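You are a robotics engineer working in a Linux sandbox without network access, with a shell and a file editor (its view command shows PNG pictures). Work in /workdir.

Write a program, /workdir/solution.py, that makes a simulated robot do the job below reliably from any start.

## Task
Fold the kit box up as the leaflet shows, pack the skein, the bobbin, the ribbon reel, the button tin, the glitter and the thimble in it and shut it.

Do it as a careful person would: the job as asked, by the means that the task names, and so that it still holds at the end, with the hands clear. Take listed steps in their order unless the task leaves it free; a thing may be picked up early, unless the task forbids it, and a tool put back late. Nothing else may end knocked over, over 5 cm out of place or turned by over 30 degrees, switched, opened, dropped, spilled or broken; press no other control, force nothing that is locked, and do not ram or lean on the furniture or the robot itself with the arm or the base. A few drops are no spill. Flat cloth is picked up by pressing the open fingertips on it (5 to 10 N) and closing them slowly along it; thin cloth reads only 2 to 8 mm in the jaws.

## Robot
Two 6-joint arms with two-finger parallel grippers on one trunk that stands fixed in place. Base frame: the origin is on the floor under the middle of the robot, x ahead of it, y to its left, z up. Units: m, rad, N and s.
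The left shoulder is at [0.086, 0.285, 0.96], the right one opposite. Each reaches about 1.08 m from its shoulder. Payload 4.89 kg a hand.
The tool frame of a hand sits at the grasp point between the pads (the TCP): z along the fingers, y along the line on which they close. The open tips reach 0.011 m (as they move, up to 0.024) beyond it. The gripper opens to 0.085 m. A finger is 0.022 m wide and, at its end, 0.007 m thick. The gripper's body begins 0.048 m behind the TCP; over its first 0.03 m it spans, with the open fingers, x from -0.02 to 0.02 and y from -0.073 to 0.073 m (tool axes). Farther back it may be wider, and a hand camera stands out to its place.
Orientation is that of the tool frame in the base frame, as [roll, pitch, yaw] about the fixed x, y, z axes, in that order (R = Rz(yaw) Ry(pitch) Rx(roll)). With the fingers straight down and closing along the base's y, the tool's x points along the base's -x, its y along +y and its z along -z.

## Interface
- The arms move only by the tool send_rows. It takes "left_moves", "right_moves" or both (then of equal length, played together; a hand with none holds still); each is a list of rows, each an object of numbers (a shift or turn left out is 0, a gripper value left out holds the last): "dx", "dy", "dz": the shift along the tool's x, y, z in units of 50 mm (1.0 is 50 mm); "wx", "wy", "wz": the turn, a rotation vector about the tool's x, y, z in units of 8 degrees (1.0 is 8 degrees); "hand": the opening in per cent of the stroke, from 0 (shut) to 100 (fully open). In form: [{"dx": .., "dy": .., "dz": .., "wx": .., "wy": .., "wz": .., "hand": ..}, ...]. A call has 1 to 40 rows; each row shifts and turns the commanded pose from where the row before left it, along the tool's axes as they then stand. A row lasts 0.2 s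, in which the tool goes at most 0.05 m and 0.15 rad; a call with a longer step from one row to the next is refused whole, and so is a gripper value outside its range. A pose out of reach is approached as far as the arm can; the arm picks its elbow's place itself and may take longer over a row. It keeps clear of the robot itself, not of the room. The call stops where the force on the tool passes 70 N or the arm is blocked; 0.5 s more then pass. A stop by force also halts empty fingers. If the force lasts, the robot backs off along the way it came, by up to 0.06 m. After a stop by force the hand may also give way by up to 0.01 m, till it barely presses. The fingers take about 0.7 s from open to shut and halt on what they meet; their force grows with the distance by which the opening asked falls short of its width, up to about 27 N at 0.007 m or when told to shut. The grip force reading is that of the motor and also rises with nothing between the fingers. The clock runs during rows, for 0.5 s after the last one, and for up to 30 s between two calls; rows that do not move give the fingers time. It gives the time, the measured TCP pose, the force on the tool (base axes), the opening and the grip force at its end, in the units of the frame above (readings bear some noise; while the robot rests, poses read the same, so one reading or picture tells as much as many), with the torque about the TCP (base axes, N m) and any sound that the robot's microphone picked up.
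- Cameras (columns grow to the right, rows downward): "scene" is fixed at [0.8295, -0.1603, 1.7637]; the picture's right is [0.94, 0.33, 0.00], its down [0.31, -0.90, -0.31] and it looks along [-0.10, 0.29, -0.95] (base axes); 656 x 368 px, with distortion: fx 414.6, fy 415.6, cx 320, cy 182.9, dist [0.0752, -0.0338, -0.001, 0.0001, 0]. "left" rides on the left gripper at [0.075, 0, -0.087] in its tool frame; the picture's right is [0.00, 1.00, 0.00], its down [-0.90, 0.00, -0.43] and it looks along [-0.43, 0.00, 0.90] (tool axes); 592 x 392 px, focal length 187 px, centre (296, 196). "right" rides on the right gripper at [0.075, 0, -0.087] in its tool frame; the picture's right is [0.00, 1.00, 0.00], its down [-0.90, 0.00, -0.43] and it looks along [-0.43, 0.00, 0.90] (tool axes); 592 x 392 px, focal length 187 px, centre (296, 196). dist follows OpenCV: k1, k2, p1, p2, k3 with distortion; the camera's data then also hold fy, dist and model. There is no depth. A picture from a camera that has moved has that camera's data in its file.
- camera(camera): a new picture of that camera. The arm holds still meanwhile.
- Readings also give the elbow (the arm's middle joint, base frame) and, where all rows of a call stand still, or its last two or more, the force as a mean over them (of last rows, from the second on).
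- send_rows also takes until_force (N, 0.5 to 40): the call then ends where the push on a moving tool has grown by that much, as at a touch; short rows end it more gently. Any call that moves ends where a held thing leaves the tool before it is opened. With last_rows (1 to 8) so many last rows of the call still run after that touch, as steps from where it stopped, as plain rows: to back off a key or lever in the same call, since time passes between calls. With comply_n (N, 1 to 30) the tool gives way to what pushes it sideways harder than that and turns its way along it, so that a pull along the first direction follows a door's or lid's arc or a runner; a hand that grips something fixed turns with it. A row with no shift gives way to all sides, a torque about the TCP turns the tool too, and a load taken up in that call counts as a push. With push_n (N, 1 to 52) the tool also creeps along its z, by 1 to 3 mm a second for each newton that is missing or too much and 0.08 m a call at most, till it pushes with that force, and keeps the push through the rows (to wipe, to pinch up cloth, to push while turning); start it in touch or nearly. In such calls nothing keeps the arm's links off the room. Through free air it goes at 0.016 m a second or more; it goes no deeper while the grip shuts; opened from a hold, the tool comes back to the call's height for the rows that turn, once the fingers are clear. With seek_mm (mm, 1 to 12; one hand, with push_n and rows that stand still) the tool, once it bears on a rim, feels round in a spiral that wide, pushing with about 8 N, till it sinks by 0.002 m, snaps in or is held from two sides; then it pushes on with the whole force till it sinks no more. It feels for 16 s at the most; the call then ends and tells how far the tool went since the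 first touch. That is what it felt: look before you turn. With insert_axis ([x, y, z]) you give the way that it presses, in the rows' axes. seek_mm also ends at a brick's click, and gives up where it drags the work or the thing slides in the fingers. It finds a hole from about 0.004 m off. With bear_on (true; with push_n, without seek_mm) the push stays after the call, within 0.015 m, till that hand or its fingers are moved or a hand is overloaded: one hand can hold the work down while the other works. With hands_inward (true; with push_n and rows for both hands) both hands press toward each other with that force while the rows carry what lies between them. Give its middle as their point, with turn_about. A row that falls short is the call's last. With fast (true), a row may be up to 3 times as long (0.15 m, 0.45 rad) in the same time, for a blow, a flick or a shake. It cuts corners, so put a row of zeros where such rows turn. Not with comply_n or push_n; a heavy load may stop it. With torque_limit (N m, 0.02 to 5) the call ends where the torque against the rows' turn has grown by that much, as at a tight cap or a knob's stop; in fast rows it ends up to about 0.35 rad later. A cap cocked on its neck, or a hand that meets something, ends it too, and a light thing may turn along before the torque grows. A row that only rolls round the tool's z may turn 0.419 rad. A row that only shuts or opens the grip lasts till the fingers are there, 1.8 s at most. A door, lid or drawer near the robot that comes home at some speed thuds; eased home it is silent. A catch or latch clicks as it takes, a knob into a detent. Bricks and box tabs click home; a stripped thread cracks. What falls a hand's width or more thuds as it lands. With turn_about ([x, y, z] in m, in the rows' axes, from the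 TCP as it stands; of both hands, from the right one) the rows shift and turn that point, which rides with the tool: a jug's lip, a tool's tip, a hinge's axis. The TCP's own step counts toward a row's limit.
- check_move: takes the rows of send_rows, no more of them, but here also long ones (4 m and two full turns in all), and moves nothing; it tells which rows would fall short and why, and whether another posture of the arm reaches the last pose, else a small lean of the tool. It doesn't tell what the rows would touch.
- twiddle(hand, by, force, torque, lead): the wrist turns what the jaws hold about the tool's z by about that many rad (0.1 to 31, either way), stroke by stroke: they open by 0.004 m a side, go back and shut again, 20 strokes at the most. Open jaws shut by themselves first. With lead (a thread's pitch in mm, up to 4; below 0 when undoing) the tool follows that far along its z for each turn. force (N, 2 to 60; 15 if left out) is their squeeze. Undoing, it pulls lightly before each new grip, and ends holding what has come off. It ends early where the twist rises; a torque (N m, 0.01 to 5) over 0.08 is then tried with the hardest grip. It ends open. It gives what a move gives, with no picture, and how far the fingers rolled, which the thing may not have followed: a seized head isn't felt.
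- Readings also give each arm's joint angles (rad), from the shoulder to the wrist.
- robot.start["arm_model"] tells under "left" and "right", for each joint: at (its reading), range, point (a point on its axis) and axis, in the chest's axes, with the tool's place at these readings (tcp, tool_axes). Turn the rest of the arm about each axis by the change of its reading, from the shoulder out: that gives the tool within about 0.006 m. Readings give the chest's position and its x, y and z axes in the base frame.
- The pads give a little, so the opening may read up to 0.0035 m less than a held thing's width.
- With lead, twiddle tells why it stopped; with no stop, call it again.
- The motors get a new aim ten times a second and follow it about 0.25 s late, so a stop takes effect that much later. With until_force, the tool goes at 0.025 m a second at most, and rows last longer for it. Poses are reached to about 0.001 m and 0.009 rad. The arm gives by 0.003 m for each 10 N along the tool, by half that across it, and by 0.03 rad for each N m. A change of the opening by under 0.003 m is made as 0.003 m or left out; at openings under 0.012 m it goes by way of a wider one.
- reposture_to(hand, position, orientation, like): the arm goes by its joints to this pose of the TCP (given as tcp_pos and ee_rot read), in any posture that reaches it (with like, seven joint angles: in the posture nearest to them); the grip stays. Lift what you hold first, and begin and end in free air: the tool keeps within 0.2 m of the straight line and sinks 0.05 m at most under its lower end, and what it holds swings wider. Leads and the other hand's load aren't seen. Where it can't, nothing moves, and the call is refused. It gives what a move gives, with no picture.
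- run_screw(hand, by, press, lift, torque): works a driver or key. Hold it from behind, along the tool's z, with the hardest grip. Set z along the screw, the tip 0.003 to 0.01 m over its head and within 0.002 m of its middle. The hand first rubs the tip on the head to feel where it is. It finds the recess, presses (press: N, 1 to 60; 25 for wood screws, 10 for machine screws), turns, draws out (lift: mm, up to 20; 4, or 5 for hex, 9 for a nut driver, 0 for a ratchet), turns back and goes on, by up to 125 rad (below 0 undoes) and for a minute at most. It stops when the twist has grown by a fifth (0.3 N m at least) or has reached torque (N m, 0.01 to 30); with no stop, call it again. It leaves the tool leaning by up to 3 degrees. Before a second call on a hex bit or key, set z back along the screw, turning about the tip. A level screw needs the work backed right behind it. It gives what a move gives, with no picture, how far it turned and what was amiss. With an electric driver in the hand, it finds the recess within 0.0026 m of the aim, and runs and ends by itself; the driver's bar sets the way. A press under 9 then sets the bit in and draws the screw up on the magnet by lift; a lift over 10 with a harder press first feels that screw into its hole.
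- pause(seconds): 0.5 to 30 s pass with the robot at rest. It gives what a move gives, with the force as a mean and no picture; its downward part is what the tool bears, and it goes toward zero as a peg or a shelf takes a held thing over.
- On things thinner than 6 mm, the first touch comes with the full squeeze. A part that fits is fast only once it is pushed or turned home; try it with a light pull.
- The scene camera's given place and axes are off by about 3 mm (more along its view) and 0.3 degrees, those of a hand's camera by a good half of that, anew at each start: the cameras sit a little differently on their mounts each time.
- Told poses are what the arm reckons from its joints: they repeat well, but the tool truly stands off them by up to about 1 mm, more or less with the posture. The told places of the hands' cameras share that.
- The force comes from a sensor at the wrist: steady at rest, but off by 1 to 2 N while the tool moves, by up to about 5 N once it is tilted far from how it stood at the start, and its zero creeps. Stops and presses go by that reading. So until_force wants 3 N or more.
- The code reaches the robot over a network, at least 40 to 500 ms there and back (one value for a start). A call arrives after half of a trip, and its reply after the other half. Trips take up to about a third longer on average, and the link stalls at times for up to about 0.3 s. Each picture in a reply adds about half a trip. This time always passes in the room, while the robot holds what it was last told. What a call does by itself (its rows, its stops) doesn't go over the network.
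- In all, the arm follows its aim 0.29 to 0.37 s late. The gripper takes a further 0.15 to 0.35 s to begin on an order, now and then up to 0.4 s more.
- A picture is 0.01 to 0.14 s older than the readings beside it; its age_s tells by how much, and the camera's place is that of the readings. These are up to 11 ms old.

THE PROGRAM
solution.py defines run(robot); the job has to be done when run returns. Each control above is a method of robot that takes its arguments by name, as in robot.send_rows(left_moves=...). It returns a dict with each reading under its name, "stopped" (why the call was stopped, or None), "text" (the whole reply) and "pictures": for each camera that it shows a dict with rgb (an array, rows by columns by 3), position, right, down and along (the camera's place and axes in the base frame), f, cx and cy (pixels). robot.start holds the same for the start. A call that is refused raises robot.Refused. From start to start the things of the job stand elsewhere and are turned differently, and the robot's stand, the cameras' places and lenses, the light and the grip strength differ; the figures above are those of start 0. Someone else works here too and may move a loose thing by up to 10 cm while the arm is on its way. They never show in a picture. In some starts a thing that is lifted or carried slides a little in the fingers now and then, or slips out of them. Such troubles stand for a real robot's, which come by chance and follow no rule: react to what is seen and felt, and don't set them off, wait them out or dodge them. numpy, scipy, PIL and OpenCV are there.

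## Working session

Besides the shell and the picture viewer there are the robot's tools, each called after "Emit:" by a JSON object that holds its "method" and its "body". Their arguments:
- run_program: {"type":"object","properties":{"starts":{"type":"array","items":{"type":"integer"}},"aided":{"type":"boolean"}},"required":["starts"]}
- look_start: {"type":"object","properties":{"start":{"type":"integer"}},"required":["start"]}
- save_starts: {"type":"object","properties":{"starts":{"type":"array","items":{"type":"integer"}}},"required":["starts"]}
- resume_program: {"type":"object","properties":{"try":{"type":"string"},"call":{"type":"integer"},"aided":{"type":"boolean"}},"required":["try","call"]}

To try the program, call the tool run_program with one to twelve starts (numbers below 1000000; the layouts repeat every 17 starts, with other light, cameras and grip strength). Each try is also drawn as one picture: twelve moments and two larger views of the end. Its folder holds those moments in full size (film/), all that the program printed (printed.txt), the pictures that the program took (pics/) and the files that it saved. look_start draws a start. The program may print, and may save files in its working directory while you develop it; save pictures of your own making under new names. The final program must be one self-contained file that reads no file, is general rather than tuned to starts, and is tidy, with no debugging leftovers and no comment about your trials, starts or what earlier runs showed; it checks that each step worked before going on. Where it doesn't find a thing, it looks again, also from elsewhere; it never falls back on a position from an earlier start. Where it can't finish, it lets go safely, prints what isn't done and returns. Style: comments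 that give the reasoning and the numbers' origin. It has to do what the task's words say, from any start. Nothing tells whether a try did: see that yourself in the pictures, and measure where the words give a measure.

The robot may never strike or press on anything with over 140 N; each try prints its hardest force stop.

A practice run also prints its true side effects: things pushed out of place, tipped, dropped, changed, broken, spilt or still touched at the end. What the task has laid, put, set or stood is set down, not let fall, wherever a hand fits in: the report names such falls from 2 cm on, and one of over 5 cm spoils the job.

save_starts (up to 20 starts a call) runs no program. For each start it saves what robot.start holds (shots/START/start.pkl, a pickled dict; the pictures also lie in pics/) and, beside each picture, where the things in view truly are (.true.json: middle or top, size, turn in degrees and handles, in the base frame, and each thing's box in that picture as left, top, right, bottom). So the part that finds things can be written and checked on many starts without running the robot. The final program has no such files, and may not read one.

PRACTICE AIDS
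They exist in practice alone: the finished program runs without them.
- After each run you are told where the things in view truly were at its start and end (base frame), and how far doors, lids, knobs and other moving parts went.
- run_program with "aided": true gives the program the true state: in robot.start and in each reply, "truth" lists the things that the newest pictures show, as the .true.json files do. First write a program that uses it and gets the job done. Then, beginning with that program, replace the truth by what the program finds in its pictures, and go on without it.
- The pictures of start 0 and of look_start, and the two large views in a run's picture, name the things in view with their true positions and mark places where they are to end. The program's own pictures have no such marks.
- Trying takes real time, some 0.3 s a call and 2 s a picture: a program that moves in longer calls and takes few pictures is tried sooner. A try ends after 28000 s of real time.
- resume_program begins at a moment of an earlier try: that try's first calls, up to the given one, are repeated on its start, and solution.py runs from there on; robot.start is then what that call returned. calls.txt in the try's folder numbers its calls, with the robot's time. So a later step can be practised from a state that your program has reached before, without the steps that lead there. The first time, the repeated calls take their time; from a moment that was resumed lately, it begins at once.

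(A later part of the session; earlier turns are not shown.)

```bash
cd /workdir && wc -l src/*.py && cat src/a_head.py src/b_box.py src/c_arm.py
```

```text
   144 src/a_head.py
   105 src/b_box.py
   116 src/c_arm.py
   381 src/d_hands.py
   350 src/e_see.py
    78 src/f_room.py
   178 src/g_things.py
   168 src/h_plan.py
   139 src/i_look.py
   253 src/j_fold.py
   178 src/k_steps.py
   211 src/l_pack.py
    70 src/l_shut.py
   210 src/m_job.py
  2581 total
"""Fold a flat card kit box, pack six craft things in it and shut it.

The job, in the leaflet's order: sides, ears, front wall rolled over into its slots, lid wings
and tuck flap, back wall, the six things, lid.  One hand pins the card while the other bends it.

Every step is written once, as a script of tool poses.  The script is first rehearsed on a model
of the arms and the room, for each way of sharing it between the hands; the best way is played,
and a picture then tells whether the step took.

Lengths are in mm, angles in degrees and forces in N.  Poses are 4 x 4 matrices in the robot's
base frame.  The box has its own frame: the origin is on the table under the middle of its floor,
u runs to the front wall, v to the left of u and z up.
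"""
import collections
import copy
import functools
import itertools
import math
import re

import cv2
import numpy as np
from scipy.spatial.transform import Rotation

LEFT, RIGHT = 'left', 'right'
OTHER = {LEFT: RIGHT, RIGHT: LEFT}


class Trouble(Exception):
    """A step did not go as it should; the text says how."""


class NoWay(Trouble):
    """The arms cannot make a move, or not without hitting something."""


# ---------------------------------------------------------------------------------------------
# Geometry
# ---------------------------------------------------------------------------------------------

def vec(*values):
    return np.array(values, float)


UP = vec(0, 0, 1)


def sin(degrees):
    return math.sin(math.radians(degrees))


def cos(degrees):
    return math.cos(math.radians(degrees))


def wrap(degrees):
    return (degrees + 180) % 360 - 180


def heading(degrees):
    return vec(cos(degrees), sin(degrees), 0)


def azimuth(direction):
    return math.degrees(math.atan2(direction[1], direction[0]))


def norm(vectors):
    return np.linalg.norm(vectors, axis=-1)


def dot(a, b):
    return (a * b).sum(-1)


def turn(axis, degrees):
    """Rotation about a unit axis (Rodrigues' formula)."""
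    x, y, z = axis
    k = np.array([[0, -z, y], [z, 0, -x], [-y, x, 0]])
    return np.eye(3) + sin(degrees) * k + (1 - cos(degrees)) * k @ k


def frame(origin, axes=np.eye(3)):
    pose = np.eye(4)
    pose[:3, :3], pose[:3, 3] = axes, origin
    return pose


def level(origin, yaw):
    return frame(origin, turn(UP, yaw))


def invert(pose):
    return frame(-pose[:3, 3] @ pose[:3, :3], pose[:3, :3].T)


def carry(pose, points):
    """Points given in a pose's own frame, as seen from outside it."""
    return np.asarray(points, float) @ pose[:3, :3].T + pose[:3, 3]


def shifted(pose, shift):
    return frame(pose[:3, 3] + shift, pose[:3, :3])


def apart(a, b):
    """Distance and angle between two poses."""
    cosine = (np.trace(a[:3, :3].T @ b[:3, :3]) - 1) / 2
    return norm(a[:3, 3] - b[:3, 3]), math.degrees(math.acos(np.clip(cosine, -1, 1)))


def between(a, b, count):
    """`count` poses in even steps from a (left out) to b."""
    share = np.arange(1, count + 1)[:, None] / count
    twist = Rotation.from_matrix(a[:3, :3].T @ b[:3, :3]).as_rotvec()
    poses = np.tile(np.eye(4), (count, 1, 1))
    poses[:, :3, :3] = a[:3, :3] @ Rotation.from_rotvec(share * twist).as_matrix()
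    poses[:, :3, 3] = a[:3, 3] + share * (b[:3, 3] - a[:3, 3])
    return poses


def span(first, last, step):
    """Even steps of at most `step` from first to last, both included."""
    return np.linspace(first, last, max(1, math.ceil(abs(last - first) / step)) + 1)


def tool(camera, lean_to=0, lean=0):
    """Tool axes: fingers down, the camera toward one azimuth, the wrist leaning toward another."""
    x = heading(camera)
    return turn(heading(lean_to + 90), lean) @ np.column_stack([x, np.cross(-UP, x), -UP])


class Solid:
    """A block with half sizes `half`, grown sideways by `radius` (so also a standing cylinder)."""

    def __init__(self, pose, half, radius=0):
        self.inverse, self.half, self.radius = invert(pose), vec(*half), radius

    def distance(self, points):
        out = np.maximum(np.abs(carry(self.inverse, points)) - self.half, 0)
        side = np.maximum(np.hypot(out[..., 0], out[..., 1]) - self.radius, 0)
        return np.hypot(side, out[..., 2])


# ---------------------------------------------------------------------------------------------
# The box
# ---------------------------------------------------------------------------------------------

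# The blank's sizes, measured on pictures of it lying flat.
CARD = 3.0                  # thickness; the creases hinge at half of it
HALF_U, HALF_V = 86.5, 91.5  # the floor, from its middle to the creases
WALL = 51.5                 # front and back wall, crease to crease
SIDE = 50.7                 # side wall, crease to free edge
INNER = 47.5                # inner front wall, crease to free edge
LID = 163.0                 # lid, crease to crease
FLAP = 42.5                 # tuck flap and lid wings, crease to free edge


def both_halves(half):
    return half + [(u, -v) for u, v in reversed(half)]


def blank_panels():
    """For each panel: its parent, a point of its crease, the way away from it, its outline."""
    panels = {'floor': (None, (0, 0), (0, 0), both_halves([(-86.5, 91.5), (86.5, 91.5)]))}
    for s, hand in ((-1, RIGHT), (1, LEFT)):
        side = [(-83, 91.5), (83, 91.5), (83, 142.2), (-83, 142.2)]
        panels[f'{hand} side'] = ('floor', (0, s * 91.5), (0, s), [(u, s * v) for u, v in side])
        ear = [(83, 94), (142, 94), (142, 130), (123, 140), (83, 140)]
        for e, end in ((1, 'front'), (-1, 'back')):
            panels[f'{hand} {end} ear'] = (f'{hand} side', (e * 83, s * 117), (e, 0),
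                                           [(e * u, s * v) for u, v in ear])
    inner = [(144.5, 88), (192, 85), (192, 66), (195, 66), (195, 34), (192, 34)]
    panels.update({
        'front wall': ('floor', (86.5, 0), (1, 0), both_halves([(86.5, 91), (138, 91)])),
        'wall top': ('front wall', (138, 0), (1, 0), both_halves([(138, 88), (144.5, 88)])),
        'inner wall': ('wall top', (144.5, 0), (1, 0), both_halves(inner)),
        'back wall': ('floor', (-86.5, 0), (-1, 0), both_halves([(-138, 91), (-86.5, 91)])),
        'lid': ('back wall', (-138, 0), (-1, 0), both_halves([(-301, 87), (-138, 87)])),
        'flap': ('lid', (-301, 0), (-1, 0), both_halves([(-343.5, 70), (-301, 82)])),
    })
    wing = [(-293, 87), (-145, 87), (-150, 101), (-160, 114), (-174, 124), (-190, 129.5),
            (-277, 129.5)]
    for s, hand in ((-1, RIGHT), (1, LEFT)):
        panels[f'{hand} wing'] = ('lid', (-235, s * 87), (0, s), [(u, s * v) for u, v in wing])
    return {name: (parent, vec(*crease, CARD / 2), vec(*out, 0), np.array(outline, float))
            for name, (parent, crease, out, outline) in panels.items()}


PANELS = blank_panels()
# What stands square and fast once the inner wall's tabs are in their slots.
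LOCKED = ('right side', 'left side', 'right front ear', 'left front ear', 'front wall', 'wall top',
          'inner wall')


class Box:
    """Where the box is and how far each crease is bent (0 flat, 90 square)."""

    def __init__(self, origin, yaw):
        self.origin, self.yaw = vec(*origin), yaw
        self.angle = dict.fromkeys(PANELS, 0.0)

    def bent(self, angles):
        box = Box(self.origin, self.yaw)
        box.angle = {**self.angle, **angles}
        return box

    def moved(self, pose):
        return Box(pose[:3, 3], azimuth(pose[:3, 0])).bent(self.angle)

    @property
    def frame(self):
        return level(self.origin, self.yaw)

    def panel_frames(self):
        """For each panel, the pose that takes its place in the flat blank to where it is now."""
        frames = {}
        for name, (parent, crease, out, _) in PANELS.items():
            axes = turn((out[1], -out[0], 0), self.angle[name])
            fold = frame(crease - axes @ crease, axes)
            frames[name] = frames[parent] @ fold if parent else self.frame
        return frames

    def corners(self):
        return {name: carry(pose, np.insert(PANELS[name][3], 2, CARD / 2, axis=1))
                for name, pose in self.panel_frames().items()}

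    def solids(self):
        """The panels that stand up from the table, as obstacles."""
        solids = []
        for name, pose in self.panel_frames().items():
            if pose[2, 2] < cos(4) or pose[2, 3] > self.origin[2] + CARD:
                low, high = PANELS[name][3].min(0), PANELS[name][3].max(0)
                middle = frame(vec(*(low + high) / 2, CARD / 2))
                solids.append(Solid(pose @ middle, (*(high - low) / 2, CARD / 2)))
        return solids

    def pose(self, point, axes, spot=None):
        """The tool pose that puts a spot of the hand (the shut tips) at a point of this frame."""
        return self.frame @ frame(point - axes @ (TIP if spot is None else spot), axes)


def swung(crease, out, radius, angle, above=0, up=UP):
    """The point of a panel bent by `angle` that lies `radius` from its crease and `above` its
    middle plane (positive on the inner face)."""
    along, normal = out * cos(angle) + up * sin(angle), up * cos(angle) - out * sin(angle)
    return crease + radius * along + above * normal


# ---------------------------------------------------------------------------------------------
# The arms: inverse kinematics, and a body of spheres to keep them off things
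# ---------------------------------------------------------------------------------------------

# From the arm_model that the robot gives; the left arm is the right one's mirror image.
SHOULDER = vec(60, -420, 960)
UPPER_ARM, FOREARM, WRIST_LINK, WRIST_OFFSET, WRIST_TO_TCP = 425, 392, 100, 134, 242
JOINT_LOW = vec(-2.967, -1.658, 0.035, -1.152, -2.967, -3.054)
JOINT_HIGH = vec(2.967, 1.955, 2.862, 4.765, 2.967, 3.054)
# Kept free at the joint stops (rad); most at the elbow, which gets slow and soft near straight.
JOINT_SPARE = vec(0.1, 0.1, 0.15, 0.1, 0.1, 0.1)

STROKE = 85                 # the jaws' full opening
TIP = vec(0, 0, 24)         # the shut tips' end, in the tool frame
PAD_X, PAD_Y = 11, 7.5      # half the shut tips' width and thickness


def reach(opening):
    """How far the tips stand beyond the TCP: they swing on links 57.5 long."""
    return 24 - 57.2 + np.sqrt(57.5 ** 2 - (opening / 2 - 5.5) ** 2)


class Posture:
    """The joint angles and link places of an arm, elbow up, for a row of tool poses."""

    def __init__(self, side, poses):
        self.poses = poses = np.reshape(poses, (-1, 4, 4))
        self.mirror = mirror = vec(1, -1 if side == LEFT else 1, 1)
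        x, z = poses[:, :3, 0] * mirror, poses[:, :3, 2] * mirror
        centre = poses[:, :3, 3] * mirror - WRIST_TO_TCP * z - SHOULDER
        spread = np.maximum(norm(centre[:, :2]), WRIST_OFFSET)
        pan = np.arctan2(centre[:, 1], centre[:, 0]) - np.arcsin(WRIST_OFFSET / spread)
        ahead = np.column_stack([np.cos(pan), np.sin(pan), 0 * pan])
        self.across = np.column_stack([-ahead[:, 1], ahead[:, 0], 0 * pan])
        link = np.cross(z, self.across)
        sine = np.maximum(norm(link), 1e-6)
        self.link = link = link / sine[:, None]
        self.wrist = centre - WRIST_LINK * link - WRIST_OFFSET * self.across
        far, high = dot(self.wrist, ahead), self.wrist[:, 2]
        cosine = (far ** 2 + high ** 2 - UPPER_ARM ** 2 - FOREARM ** 2) / (2 * UPPER_ARM * FOREARM)
        bend = np.arccos(np.clip(cosine, -1, 1))
        lift = np.arctan2(far, high) - np.arctan2(FOREARM * np.sin(bend),
                                                  UPPER_ARM + FOREARM * np.cos(bend))
        self.elbow = UPPER_ARM * (ahead * np.sin(lift)[:, None] + UP * np.cos(lift)[:, None])
        self.joints = np.column_stack([
            pan, lift, bend, lift + bend + np.arctan2(link[:, 2], dot(link, ahead)),
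            np.arctan2(sine, dot(z, self.across)),
            np.arctan2(dot(np.cross(x, link), z), -dot(link, x))])
        room = np.minimum(self.joints - JOINT_LOW, JOINT_HIGH - self.joints)
        self.spare = (room / JOINT_SPARE).min(1)    # 1 or more where all joints have their spare

    def smooth(self):
        """False where the last joint would have to pass its stop from one pose to the next."""
        return np.abs(np.diff(self.joints[:, 5])).max(initial=0) < math.pi

    def rolled_to(self, roll):
        """The same poses, turned about the fingers till the last joint reads `roll`."""
        by = (roll - self.joints[:, 5]) * self.mirror[1]
        poses = self.poses.copy()
        poses[:, :3, :3] = poses[:, :3, :3] @ Rotation.from_rotvec(by[:, None] * UP).as_matrix()
        return poses

    def spheres(self, opening):
        """Centres (pose, sphere, 3) of the spheres of the hand and then of the links."""
        hand = hand_spheres(np.broadcast_to(opening, len(self.poses)))
        hand = hand @ self.poses[:, :3, :3].transpose(0, 2, 1) + self.poses[:, None, :3, 3]
        parts = np.stack([self.elbow, self.wrist, self.across, self.link], axis=1)
        links = (LINK_SPHERES[:, :4] @ parts + SHOULDER) * self.mirror
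        return np.concatenate([hand, links], axis=1)


def finger_spheres():
    """Spheres of both fingers, from the gripper's outline: x, y, z and radius when shut, and the
    share of the tips' motion that each one follows."""
    rows = [(5.5, 3, 18, 6.5, 1), (5.5, 3, 7, 6.5, 1), (5.5, 3.5, -6, 7.5, 1),   # pad
            (4, 12, -23, 12, 1),                                                 # its carrier
            (6, 31, -38, 13, 0.75), (6, 48, -56, 14, 0.35), (0, 46, -74, 18, 0.2),  # outer link
            (10, 12, -40, 11, 0.5)]                                              # inner link
    return np.array([(x * i, y * j, z, r, share) for x, y, z, r, share in rows
                     for i in ((1, -1) if x else (1,)) for j in (1, -1)], float)


FINGER_SPHERES = finger_spheres()
# Palm, body and wrist along the tool's z, then the camera and its bracket.
BODY_SPHERES = np.array([(0, -20, -70, 24), (0, 20, -70, 24), (0, 0, -102, 42), (0, 0, -135, 42),
                         (0, 0, -170, 43), (0, 0, -205, 43), (0, 0, -255, 45),
                         (50, 0, -112, 24), (80, -8, -102, 24), (80, 8, -102, 24)], float)
# Shares of (elbow, wrist, across, wrist link) that lead from the shoulder to each centre, and
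# its radius: shoulder, upper arm, elbow, forearm, and the two wrist housings.
LINK_SPHERES = np.array(
    [(0, 0, 0, 0, 75), (0, 0, 150, 0, 68)]
    + [(s, 0, 138, 0, 55) for s in (0.2, 0.4, 0.6, 0.8)]
    + [(1, 0, across, 0, 64) for across in (20, 85, 150)]
    + [(1 - s, s, 7, 0, 45) for s in np.linspace(0.15, 0.88, 7)]
    + [(0, 1, across, 0, 45) for across in (-10, 40, 85)]
    + [(0, 1, 134, along, 45) for along in (-10, 45, 105)], float)
RADII = np.concatenate([FINGER_SPHERES[:, 3], BODY_SPHERES[:, 3], LINK_SPHERES[:, 4]])
PADS = 16                                           # the first so many spheres: pads and carriers
HAND = len(FINGER_SPHERES) + len(BODY_SPHERES)      # the first so many: the whole hand


def hand_spheres(openings):
    """Centres of the hand's spheres in the tool frame, for each opening."""
    fingers = np.tile(FINGER_SPHERES[:, :3], (len(openings), 1, 1))
    follows = FINGER_SPHERES[:, 4]
    fingers[..., 1] += np.sign(FINGER_SPHERES[:, 1]) * follows * openings[:, None] / 2
    fingers[..., 2] += follows * (reach(openings)[:, None] - TIP[2])
    return np.concatenate([fingers, np.tile(BODY_SPHERES[:, :3], (len(openings), 1, 1))], axis=1)


def sphere_gaps(a, a_radii, b, b_radii):
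    """Gaps (pose, sphere of a, sphere of b) between two sets of spheres."""
    squares = dot(a, a)[..., None] + dot(b, b)[..., None, :] - 2 * a @ np.swapaxes(b, -1, -2)
    return np.sqrt(np.maximum(squares, 0)) - a_radii[:, None] - b_radii
```

```bash
cd /workdir && cat src/d_hands.py src/j_fold.py
```

```text
# ---------------------------------------------------------------------------------------------
# The room and the moves in it
# ---------------------------------------------------------------------------------------------

TABLE_SIZE = vec(900, 700)
LEAFLET_SIZE, LEAFLET_LEAN = vec(420, 297), 28      # an A3 board, leaning back on a strut
PLATE = Solid(frame(vec(0, 0, 750)), (150, 520, 50))  # what the arms stand on


class Room:
    """What is known to stand where."""

    def __init__(self):
        self.top = 740.0        # a usual table height; pictures and then a touch correct it
        self.table = None       # frame at its near right corner, x along its right edge
        self.leaflet = None     # frame at the middle of its foot, x along the foot
        self.box = None
        self.things = {}

    def board(self):
        """The leaflet's face: x along its foot and y up its slope."""
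        return self.leaflet @ frame(vec(0, 0, 0), turn((1, 0, 0), 90 - LEAFLET_LEAN))

    def fixed_solids(self):
        solids = [PLATE]
        if self.table is not None:
            # The table stands in a corner, with walls behind its far and its left edge.
            length, width = TABLE_SIZE
            solids += [Solid(self.table @ frame(vec(length + 520, 0, 0)), (500, 2000, 2000)),
                       Solid(self.table @ frame(vec(0, width + 520, 0)), (2000, 500, 2000))]
        if self.leaflet is None:
            # Till the leaflet is found, it might stand anywhere.
            return solids + [Solid(frame(vec(1200, 0, self.top)), (950, 2000, 270))]
        # Grown by 6, as its place is known less well than that of the box.
        width, height = LEAFLET_SIZE / 2
        return solids + [
            Solid(self.board() @ frame(vec(0, height, -3)), (width + 6, height + 6, 8)),
            Solid(self.leaflet @ frame(vec(0, 160, 125)), (width + 6, 45, 130))]

    def gap(self, spheres, touch=None, shapes=None):
        """The least gap between an arm and the room, for each pose.

        `touch` names what the hand is at work on.  It is bound to be near that, so such gaps count
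        fourfold, and the pads may meet the table (and the card, if that is what they work on).
        `shapes` are the states of the box to keep clear of, if not the present one.
        """
        def gaps(solids, part=slice(None)):
            distances = [solid.distance(spheres[:, part]) - RADII[part] for solid in solids]
            return np.min(distances, axis=(0, 2)) if distances else np.inf

        boxes = [self.box] if shapes is None else shapes
        panels = [solid for box in boxes if box for solid in box.solids()]
        table = (spheres[..., 2] - self.top - RADII)[:, PADS if touch else 0:].min(1)
        near = np.minimum(table, gaps(panels, slice(PADS if touch == 'card' else 0, None)))
        things = gaps([thing.solid() for thing in self.things.values()], slice(HAND))
        return np.minimum(np.minimum(near * (4 if touch else 1), gaps(self.fixed_solids())),
                          things * (4 if touch == 'things' else 1))

    def clearance(self, points):
        """The least distance from each row of points to what stands on the table."""
        solids = self.fixed_solids() + self.box.solids() + [t.solid() for t in self.things.values()]
        return np.min([solid.distance(points).min(-1) for solid in solids], axis=0)


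def gap_between(one, other, hands=True):
    """The least gap between two arms; without `hands`, hand against hand is left out.  The links'
    housings are cylinders, whose rims stand some 15 out of the spheres."""
    gaps = sphere_gaps(one, RADII, other, RADII) - 15
    gaps[..., :HAND, :HAND] += 15 if hands else np.inf
    return gaps.min((-1, -2))


def own_gap(spheres):
    """The least gap between a hand and its own arm, from the shoulder to the forearm."""
    arm = slice(HAND, -6)
    return sphere_gaps(spheres[:, :HAND], RADII[:HAND], spheres[:, arm], RADII[arm]).min((1, 2))


class Hands:
    """Both hands in a rehearsal: moves are only checked, and the least gap is kept.

    A track is a list of poses, or of (pose, opening) where the jaws are to move as well.
    """

    live = False
    clicks = 0          # how many have been heard
    ROW_TURN = 8        # just under the 0.15 rad that a row may turn
    CHECK_STEP = 15     # poses are checked this far apart; less than a finger is wide
    STIFFNESS = 2.8     # N for each mm that the tool is held back from its aim

    def __init__(self, room, pose, opening):
        self.room, self.pose, self.opening = room, dict(pose), dict(opening)
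        self.least, self.spare, self.swept, self.first = np.inf, np.inf, [], {}

    def spheres(self, side):
        return Posture(side, self.pose[side]).spheres(self.opening[side])

    def steps(self, tracks, step):
        """Cut tracks into steps of equal number: {side: (poses, openings)}."""
        out = {side: ([self.pose[side]], [self.opening[side]]) for side in tracks}
        for ways in zip(*tracks.values()):
            ways = [way if isinstance(way, tuple) else (way, out[side][1][-1])
                    for side, way in zip(tracks, ways)]
            sizes = [apart(out[side][0][-1], pose) for side, (pose, _) in zip(tracks, ways)]
            count = max(math.ceil(max(far / step, angle / self.ROW_TURN, 1) - 1e-6)
                        for far, angle in sizes)
            for side, (pose, opening) in zip(tracks, ways):
                out[side][0].extend(between(out[side][0][-1], pose, count))
                out[side][1].extend([opening] * count)
        return {side: (np.array(poses), np.array(openings, float))
                for side, (poses, openings) in out.items()}

    def move(self, tracks, step=30, touch=None, shapes=None, close=False, until_force=None):
        """Move along tracks by `step` a row.  `touch` and `shapes` are as in Room.gap; `close`
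        marks work where the hands are nearer to each other than their spheres can tell.  Returns
        whether the move was ended by meeting `until_force`."""
        bodies = {}
        for side, (poses, openings) in self.steps(tracks, self.CHECK_STEP).items():
            posture = Posture(side, poses)
            self.spare = min(self.spare, posture.spare.min())
            if self.spare < 1 or not posture.smooth():
                raise NoWay(f'out of the {side} arm\'s reach')
            bodies[side] = spheres = posture.spheres(openings)
            self.least = min(self.least, self.room.gap(spheres, touch, shapes).min(),
                             own_gap(spheres).min())
            self.pose[side], self.opening[side] = poses[-1], openings[-1]
            self.swept.append(spheres)
        if len(self.pose) == 2:
            left, right = (bodies[s] if s in bodies else self.spheres(s) for s in (LEFT, RIGHT))
            self.least = min(self.least, gap_between(left, right, not close).min())
        if self.least < 0:
            raise NoWay('something is in the way')
        return False

    def go(self, side, *track, **how):
        return self.move({side: track}, **how)

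    def nudge(self, side, shift, **how):
        return self.go(side, shifted(self.pose[side], shift), **how)

    def grip(self, side, opening, touch='card', **how):
        self.go(side, (self.pose[side], opening), touch=touch, **how)

    def travel(self, goals, **how):
        """Bring hands through free air to {side: (pose, opening)}."""
        for side, (pose, opening) in goals.items():
            self.pose[side], self.opening[side] = pose, opening
            self.first.setdefault(side, (pose, opening))
        self.move({side: [goal] for side, goal in goals.items()}, **how)

    def width(self, side):
        """What the jaws read; in a rehearsal, what was asked."""
        return self.opening[side]

    def force(self, side):
        """The force on a hand; none in a rehearsal."""
        return np.zeros(3)

    def wait(self, seconds):
        """Stand still; nothing to rehearse."""

    def press(self, side, direction, force, within):
        """Go on or back along `direction` till the hand pushes with `force`; nothing to rehearse."""

    def expect_hold(self, side, least, most):
        """Check that the jaws hold something of a width in this range; nothing to rehearse."""

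    def expect_height(self, side, least, most):
        """The same for the height over the table at which something holds the tips up."""

    def route(self, side, goal, opening):
        """Poses that lead through free air to `goal`, or None.

        Place, lean and the last joint's angle are blended, so the hand turns the way round that
        does not meet that joint's stop.  Tried in turn: straight there; up, over and down; and
        the same by way of a chance point.
        """
        ends = Posture(side, [self.pose[side], goal])
        first, last = ends.poses[:, :3, 3]
        widest, other = max(opening, self.opening[side]), self.spheres(OTHER[side])
        twist = math.degrees(abs(ends.joints[1, 5] - ends.joints[0, 5]))
        twist += math.degrees(math.acos(min(1, ends.poses[0, :3, 2] @ goal[:3, 2])))

        def gaps(posture):
            spheres = posture.spheres(widest)
            return np.min([self.room.gap(spheres), gap_between(spheres, other), own_gap(spheres)], 0)

        def through(knots):
            # The hand turns on the middle legs only, and the way is cut finely enough to check.
            run = np.cumsum([0, *norm(np.diff(knots[1:-1], axis=0)) + 1e-3])
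            turned = np.concatenate([[0], run / run[-1], [1]])
            cost = np.maximum(norm(np.diff(knots, axis=0)) / 20, np.diff(turned) * twist / 5)
            cost = np.cumsum([0, *cost + 1e-3])
            at = span(0, cost[-1], 1)
            share = np.interp(at, cost, turned)[:, None]
            z = (1 - share) * ends.poses[0, :3, 2] + share * goal[:3, 2]
            z /= norm(z)[:, None]
            y = np.cross(z, (1, 0, 0))
            y /= norm(y)[:, None]
            poses = np.tile(np.eye(4), (len(at), 1, 1))
            poses[:, :3, :3] = np.stack([np.cross(y, z), y, z], axis=-1)
            poses[:, :3, 3] = np.column_stack([np.interp(at, cost, k) for k in knots.T])
            return Posture(side, poses).rolled_to(np.interp(share[:, 0], (0, 1), ends.joints[:, 5]))

        chance, at_ends, best = np.random.default_rng(0), gaps(ends), (-6, None)
        for attempt in range(250 if at_ends[1] > -3 else 0):
            rise = (0, 0, 60, 130, 220)[attempt] if attempt < 5 else chance.uniform(0, 300)
            height = max(first[2], last[2]) + rise
            knots = [first, vec(*first[:2], height), vec(*last[:2], height), last]
            if attempt == 0:
                knots = [first, first, last, last]
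            elif attempt >= 5:
                knots[1][2], knots[2][2] = chance.uniform((first[2], last[2]), height + 1)
                knots.insert(2, (knots[1] + knots[2]) / 2 + chance.normal(0, (170, 170, 50)))
            posture = Posture(side, through(np.array(knots)))
            if posture.spare.min() < min(1, ends.spare.min()) - 0.2:
                continue
            # 25 free on the way; near an end that has less, the gap only has to grow.
            places = posture.poses[:, :3, 3]
            need = np.minimum(at_ends[0] + norm(places - first) / 6,
                              at_ends[1] + norm(places - last) / 6).clip(max=25)
            short = (gaps(posture) - need).min()
            if short > best[0]:
                best = short, posture.poses
            if short > -2 or attempt > 60 and best[1] is not None:
                break
        return best[1]


class RealHands(Hands):
    """Both hands of the robot."""

    live = True

    def __init__(self, robot, room):
        self.robot, self.reply = robot, robot.start
        super().__init__(room, {side: self.measured(side) for side in OTHER},
                         {side: self.width(side) for side in OTHER})
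        self.zero = {side: vec(*self.reply[f'{side}_ft_force']) for side in OTHER}

    def measured(self, side):
        axes = Rotation.from_euler('xyz', self.reply[f'{side}_ee_rot']).as_matrix()
        return frame(1000 * vec(*self.reply[f'{side}_tcp_pos']), axes)

    def width(self, side):
        return min(1000 * self.reply[f'{side}_width'], STROKE)

    def force(self, side):
        return vec(*self.reply[f'{side}_ft_force']) - self.zero[side]

    def call(self, control, **arguments):
        try:
            reply = getattr(self.robot, control)(**arguments)
        except self.robot.Refused as refusal:
            raise Trouble(f'the robot refused a call: {refusal}') from None
        self.clicks += sum(line.count('click') for line in reply['text'].splitlines()
                           if line.startswith('heard'))
        if control != 'camera':     # that one brings no readings
            self.reply = reply
        return reply

    def wait(self, seconds):
        self.call('pause', seconds=seconds)

    def move(self, tracks, step=30, touch=None, shapes=None, close=False, until_force=None):
        steps, rows = self.steps(tracks, step), {}
        for side, (poses, openings) in steps.items():
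            posture = Posture(side, poses)
            if posture.spare[1:].min() < min(0.2, posture.spare[0]) or not posture.smooth():
                raise NoWay(f'out of the {side} arm\'s reach')
            rows[side] = []
            for i in range(1, len(poses)):
                change = invert(poses[i - 1]) @ poses[i]
                twist = Rotation.from_matrix(change[:3, :3]).as_rotvec(degrees=True)
                row = dict(zip(('dx', 'dy', 'dz', 'wx', 'wy', 'wz'),
                               [*(change[:3, 3] / 50).tolist(), *(twist / 8).tolist()]))
                if openings[i] != openings[i - 1]:
                    row['hand'] = float(np.clip(100 * openings[i] / STROKE, 0, 100))
                rows[side].append(row)
        count, options = len(poses) - 1, {'until_force': until_force} if until_force else {}
        holding = [side for side in OTHER if self.opening[side] == 0 and self.width(side) > 1.5]
        for first in range(0, count, 40):
            last = min(first + 40, count)
            self.call('send_rows', **{f'{side}_moves': rows[side][first:last] for side in rows},
                      **options)
            for side, (poses, openings) in steps.items():
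                self.pose[side], self.opening[side] = poses[last], openings[last]
            stopped = self.reply['stopped']
            if not stopped:
                continue
            if until_force and 'as was asked' in stopped:
                # The robot then aims at the point of the way that the tool got to.
                for side, (poses, _) in steps.items():
                    fine = np.concatenate([between(a, b, 60) for a, b in zip(poses[:-1], poses[1:])])
                    here = self.measured(side)
                    self.pose[side] = min(fine, key=lambda pose: sum(apart(pose, here)))
< truncated lines 297-344 >
...rn
        homes = {side: (self.home(side), self.opening[side]) for side in goals}
        if all(apart(self.pose[side], homes[side][0])[0] < 5 for side in goals):
            raise NoWay('no free way for the arms')
        self.travel(homes)
        self.travel(goals)

    def home(self, side):
        """High in front of the arm's own shoulder, above all that stands on the table."""
        y = SHOULDER[1] if side == RIGHT else -SHOULDER[1]
        return frame(vec(420, y, self.room.top + 360), tool(180))

    def follow(self, side, poses, opening):
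        """Play a finely cut route in rows of nearly full length, and check where it ended."""
        cost = np.cumsum([0] + [max(far / 44, angle / (self.ROW_TURN - 0.7)) + 1e-6 for far, angle
                                in map(apart, poses[:-1], poses[1:])])
        track = []
        for at in span(0, cost[-1], 1)[1:-1]:
            i = np.searchsorted(cost, at) - 1
            fine = between(poses[i], poses[i + 1], 20)
            track.append(fine[min(19, int(20 * (at - cost[i]) / (cost[i + 1] - cost[i])))])
        # The last row stands still, so that the arm has settled for a picture.
        self.go(side, *[(pose, opening) for pose in track + [poses[-1]] * 2], step=49)
        for patience in (True, False):
            far, angle = apart(self.measured(side), self.pose[side])
            if far < 2.5 and angle < 1.2:       # twice what the arm is said to be good to
                break
            if patience:
                self.wait(0.7)
            else:
                # Rows are steps from the robot's own aim, and a stop has moved that.
                self.pose[side] = self.measured(side)
                if far > 15 or angle > 6:
                    raise Trouble(f'the {side} arm did not get where it was sent')
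                self.go(side, poses[-1], poses[-1])
        self.zero[side] = vec(*self.reply[f'{side}_ft_force'])


# ---------------------------------------------------------------------------------------------
# Folding
# ---------------------------------------------------------------------------------------------

U, V = vec(1, 0, 0), vec(0, 1, 0)
HANDED = {-1: RIGHT, 1: LEFT}


def support(axes, direction):
    """How far the shut tips' end stands out from its middle along a direction."""
    return PAD_X * abs(axes[:, 0] @ direction) + PAD_Y * abs(axes[:, 1] @ direction)


def pins(job, spots):
    """Stands that pin the card at one of these (cost, u, v).  The shut fingers lean along their
    width, the way in which they are stiff, to make room for the other hand."""
    stands = []
    for (cost, u, v), toward, lean in itertools.product(spots, range(0, 360, 30), (12, 22, 30)):
        for camera in (toward, toward + 180):
            axes = tool(camera, toward, lean)
            pose = job.box.pose(vec(u, v, CARD + support(axes, UP)), axes)
            stands.append(Stand(cost + abs(lean - 22) / 30, pose, 30))
    return lambda side: stands


def pusher(job, out, camera, lean):
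    """The poses that put the lower edge of the fingers' flat face at a point, where that face
    looks against `out` and leans sideways only."""
    axes = tool(azimuth(out) + camera, azimuth(out) + 90, lean)
    spot = TIP - PAD_X * cos(camera) * U
    return lambda point: job.box.pose(point + PAD_Y * abs(axes[2, 1]) * UP, axes, spot)


def pry(job, side, at, crease, out, radius, angle):
    """Lift a flat panel by its free edge: the pads skim the table up to it, press against it
    and take it up with them by friction.  It springs back to about half of `angle`."""
    hands, edge = job.hands, (crease + radius * out) * (1, 1, 0)
    hands.travel({side: (at(edge + 7 * out + 80 * UP), 0)})
    hands.go(side, at(edge + 7 * out + 6 * UP), touch='card')
    hands.go(side, at(edge + 7 * out - 1.5 * UP), step=4, touch='card')
    # The push tells where the table is.  The pads would stick on it, so they go 0.3 over it.
    skim = (np.clip(hands.force(side)[2] / hands.STIFFNESS, 0, 2.5) - 1.2) * UP
    bite = at(edge - 7.5 * out + skim)      # aimed 7.5 into the edge, for 17 N
    hands.go(side, *[at(edge + far * out + skim) for far in (7, 2)], bite, step=4, touch='card')
    hands.press(side, -job.box.frame[:3, :3] @ out, 17, 5)
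    more = hands.pose[side][:3, 3] - bite[:3, 3]
    hands.go(side, *[shifted(at(swung(crease, out, radius - 7.5, a, -2.5)), more)
                     for a in span(0, angle, 5.5)[1:]], touch='card')
    hands.go(side, at(swung(crease, out, radius + 8, angle + 1, -2)),
             at(swung(crease, out, radius + 10, angle / 2 - 5)), step=20, touch='card')


# Card springs back to 0.58 of the angle that it was held at for some seconds.  For each kind of
# panel: its depth, the angle to hold it at, and the seconds.  Sides and wings then stand square;
# the flap stays at 70, as it must be pushed in from outside when the lid comes down.
BENDS = {'side': (SIDE, 168, 5), 'wing': (FLAP, 160, 4), 'flap': (FLAP, 130, 4)}


def bend(job, side, name, along, camera, lean, more=0):
    """Bend a side, a wing or the flap up, pushing `along` from the middle of its crease."""
    hands, now = job.hands, job.box.angle[name]
    _, crease, out, _ = PANELS[name]
    crease = crease + along * np.cross(UP, out)
    radius, angle, seconds = BENDS[name.split()[-1]]
    at, grasp = pusher(job, out, camera, lean), radius - 8.5
    how = dict(step=20, touch='card', shapes=[job.box.bent({name: 0})])

    def pushing(a):
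        # Up to square the flat face pushes the edge, and from there on the tips push the back.
        point = swung(crease, out, radius, a, -1.5) - np.interp(a, (50, 90), (14, 8.5)) * UP
        point = point if a < 90 else swung(crease, out, grasp, a, -1.5)
        return at(vec(*point[:2], max(point[2], 4)))

    first = max(20, now - 25)
    behind = swung(crease, out, radius + 10, first) * (1, 1, 0)
    if now < 20:
        pry(job, side, at, crease, out, radius, 55)
    else:
        hands.travel({side: (at(behind + 85 * UP), 0)})
    hands.go(side, at(behind + 4.5 * UP), *map(pushing, span(first, angle + more, 7)), **how)
    hands.wait(seconds)
    clear = swung(crease, out, grasp, 95, -20)
    hands.go(side, *map(pushing, span(angle + more, 105, 15)), at(clear), at(clear + 55 * UP), **how)


def bend_ear(job, side, name, camera, more=0):
    """Sweep an ear round into the box, from outside, where bending the side has left it."""
    _, crease, out, _ = PANELS[name]
    inward = -np.sign(crease[1]) * V
    crease = vec(crease[0], np.sign(crease[1]) * HALF_V, 9)

    def at(angle, gap=0, rise=0):
        # Leaning a little keeps the wider part of the fingers off the ear's top.
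        back = out * sin(angle) - inward * cos(angle)
        axes = tool(camera, azimuth(back), np.interp(angle, (0, 100), (4, 11)))
        point = swung(crease, out, 40, angle, -CARD / 2 - gap - support(axes, back), inward)
        return job.box.pose(point + rise * UP, axes)

    hands, how = job.hands, dict(touch='card', shapes=[job.box.bent({name: 180})])
    first = min(job.box.angle[name] - 8, 30)
    hands.travel({side: (at(first, 8, 75), 0)})
    hands.go(side, at(first, 8), *map(at, span(first, 162 + more, 15)), **how)
    hands.wait(3)
    hands.go(side, *map(at, span(162 + more, 72, 20)), at(72, 0, 75), step=25, **how)


def raise_front(job, side, hand):
    """Raise the front wall, iron its top over, and hold the inner wall about level."""
    hands, at, v = job.hands, pusher(job, U, 180, 0), -hand * 8 * V
    floor, top = vec(HALF_U, 0, CARD / 2) + v, vec(HALF_U, 0, 53) + v
    how = dict(touch='card', shapes=())
    if job.box.corners()['inner wall'][:, 2].max() < job.room.top + 11:
        pry(job, side, at, vec(140, 0, CARD / 2) + v, U, 52, 62)
    else:
        hands.travel({side: (at(vec(202, 0, 90) + v), 0)})
    track = [vec(202, 0, 4) + v]
    for angle in span(8, 104, 6):
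        point = swung(floor, U, 99 if angle > 20 else 102, angle, -1.5)
        track.append(point - min(14, point[2] - 4) * UP)
    # The top is only 6.5 wide, so that push may have bent the crease beyond it alone.  The wall is
    # let back and pushed up again at 8 from that crease, where the top has twice its leverage.
    track += [vec(u, 0, z) + v for u, z in ((105, 92), (152, 80), (150, 54))]
    hands.go(side, *map(at, track), step=20, **how)
    hands.go(side, *[at(swung(floor, U, 65, angle)) for angle in span(56, 92, 9)], step=10, **how)
    hands.go(side, *[job.box.pose(swung(top, UP, 14.5, angle, 0, -U), tool(180, 180, angle / 5),
                                  TIP + PAD_X * U) for angle in span(30, 110, 10)], **how)
    hands.expect_height(side, 50, 60)       # 57 on a top that lies flat, 62 on one that stands
    hands.go(side, rolling(job, 58, v[1], 56), step=10, **how)


def rolling(job, u, v, z):
    """The pose of the hand that rolls the inner wall down, with its tips' front edge at a point.
    It leans back just enough to keep off the other hand's camera."""
    return job.box.pose(vec(u, v, z), tool(180, 180, 33), TIP - PAD_X * U)


HOLD = (88, 34)     # u and z to aim the holding hand at: 20 into the wall's top, for 28 N
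ON_TOP = (50, 58)   # the height that its tips then stay at


def holding(job, hand, u, z, v=11, camera=50):
    """The pose of the hand that holds the front wall's top, from the right (`hand` -1) or the
    left (1).  Its tips' lower edge slopes down outward, so it presses down and in at once; with
    `camera` 0 that edge is level."""
    axes = tool(180 + hand * camera, hand * 90, 30)
    return job.box.pose(vec(u, hand * v, z), axes, TIP + hand * 7 * V)


def roll(job, side, hand):
    """Bring the other hand onto the front wall's top, and roll the inner wall down."""
    other, how = OTHER[side], dict(touch='card', shapes=(), close=True)
    job.hands.travel({side: (rolling(job, 58, -hand * 8, 56), 0),
                      other: (holding(job, hand, 92, 95, 90), 0)}, touch='card', shapes=())
    job.hands.go(other, holding(job, hand, 97, 70), **how)
    job.hands.go(other, holding(job, hand, 93, 51), holding(job, hand, *HOLD), step=6, **how)
    roll_down(job, side, hand)


def catch_front(job, side, hand):
    """Push a front wall that has sprung back upright again, and slip onto its top."""
    def behind(angle, gap=0, rise=0):
        u, _, z = swung(vec(HALF_U, 0, CARD / 2), U, WALL, angle)
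        return holding(job, hand, u + 7 + gap, z - 14 + rise)

    now, how = job.box.angle['front wall'], dict(touch='card', shapes=())
    job.hands.travel({side: (behind(now, 16, 85), 0)})
    job.hands.go(side, behind(now, 16), *map(behind, span(now, 92, 8)), step=15, **how)
    job.hands.go(side, holding(job, hand, 92, 53), holding(job, hand, 88, 53),
                 holding(job, hand, *HOLD), step=5, **how)


def roll_again(job, side, hand):
    """Bring the other hand onto the inner wall, and roll that down."""
    other = OTHER[side]
    job.hands.expect_height(side, *ON_TOP)
    job.hands.travel({side: (holding(job, hand, *HOLD), 0),
                      other: (rolling(job, 15, -hand * 25, 115), 0)}, touch='card', shapes=())
    job.hands.go(other, rolling(job, 50, -hand * 8, 72), touch='card', shapes=(), close=True)
    roll_down(job, other, hand)


def roll_down(job, side, hand):
    """Roll the inner wall down till its two tabs click into their slots.  They scrape over the
    floor on the way, which takes 20 N, and the other hand holds against that."""
    hands, other, how = job.hands, OTHER[side], dict(touch='card', shapes=(), close=True)
    hold, clicks = functools.partial(holding, job, hand), job.hands.clicks

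    def down(angle, v):
        return rolling(job, *swung(vec(80.5, -hand * v, 54), -U, 13 + 0.45 * angle, angle, 0.5, -UP))

    def squeeze(*ways):
        hands.move({side: [rolling(job, u, hand * 4, z) for u, z, _ in ways],
                    other: [hold(u, HOLD[1]) for _, _, u in ways]}, step=3, **how)

    hands.expect_height(other, *ON_TOP)
    hands.go(side, *[down(angle, 8 - angle / 6.5) for angle in span(25, 65, 10)], step=10, **how)
    squeeze((70, 15, 86), (75, 17, 84), (79, 19, 83), (83, 21, 82), (86, 22, 81))
    for _ in range(2 if hands.live else 1):
        # Push on, and upward so that friction eases the tabs; then draw and press the wall down.
        for more in range(3, 19, 3):
            if hands.clicks >= clicks + 2 or norm(hands.force(side)) > 36:
                break
            squeeze((86 + more, 22 + more / 4, 81 - 0.6 * more))
        squeeze((87, 13, 83))
        hands.go(other, hold(83, HOLD[1], camera=0), **how)
        if hands.clicks >= clicks + 2:
            break
    # The inner hand leaves first, as a wall that has not locked would spring up against it.
    hands.move({side: [rolling(job, u, hand * 4, z) for u, z in ((60, 18), (25, 26), (10, 85))],
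                other: [hold(86, HOLD[1], camera=0)] * 3}, step=15, **how)
    hands.go(other, hold(86, 75, camera=0), hold(92, 110, 90, 0), **how)


def raise_back(job, side, hand, camera, slant):
    """Raise the back wall, and the lid with it, by a wing.  The hand turns with the wing, from
    leaning back by `slant`.  The wall sinks to about 30 again, but its crease is made."""
    hands, crease = job.hands, vec(-HALF_U, hand * 87, CARD / 2)

    def at(angle, off=0):
        axes = tool(camera, 0, angle - slant)
        return job.box.pose(swung(crease, -U, 138, angle, 16) - off * axes[:, 2], axes)

    without_wing = [job.box.bent({f'{HANDED[hand]} wing': 0})]
    hands.travel({side: (at(0, 90), 34)})
    hands.go(side, at(0), touch='card', shapes=without_wing)
    hands.grip(side, 0, shapes=without_wing)
    hands.expect_hold(side, 1, 8)
    hands.go(side, *map(at, span(0, 88, 6)), step=25, touch='card', shapes=())
    hands.wait(3)
    hands.go(side, *map(at, span(80, 45, 8)), step=25, touch='card', shapes=())
    hands.grip(side, 42, shapes=())
    hands.go(side, at(45, 85), touch='card', shapes=())


def drag(job, side, goal, hand, along, camera, lean):
    """Take the box by a side that stands, and slide it over the table to the frame `goal`."""
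    hands, name = job.hands, f'{HANDED[hand]} side'
    axes = turn(U, hand * (job.box.angle[name] - 90)) @ tool(camera, 0, lean)
    grip = frame(swung(vec(along, hand * HALF_V, CARD / 2), hand * V, 24, job.box.angle[name])
                 - axes @ TIP, axes)
    start, how = job.box.frame, dict(touch='card', shapes=[job.box.bent({name: 0})])
    hands.travel({side: (shifted(start @ grip, 75 * UP), 34)})
    hands.go(side, start @ grip, **how)
    hands.grip(side, 0, shapes=how['shapes'])
    hands.expect_hold(side, 1, 8)
    far, angle = apart(start, goal)
    hands.go(side, *between(start, goal, math.ceil(max(far / 15, angle / 3, 1))) @ grip,
             touch='card', shapes=())
    job.place_box(job.box.moved(goal))
    hands.grip(side, 34, shapes=())
    hands.nudge(side, 75 * UP, touch='card', shapes=[job.box.bent({name: 0})])
```

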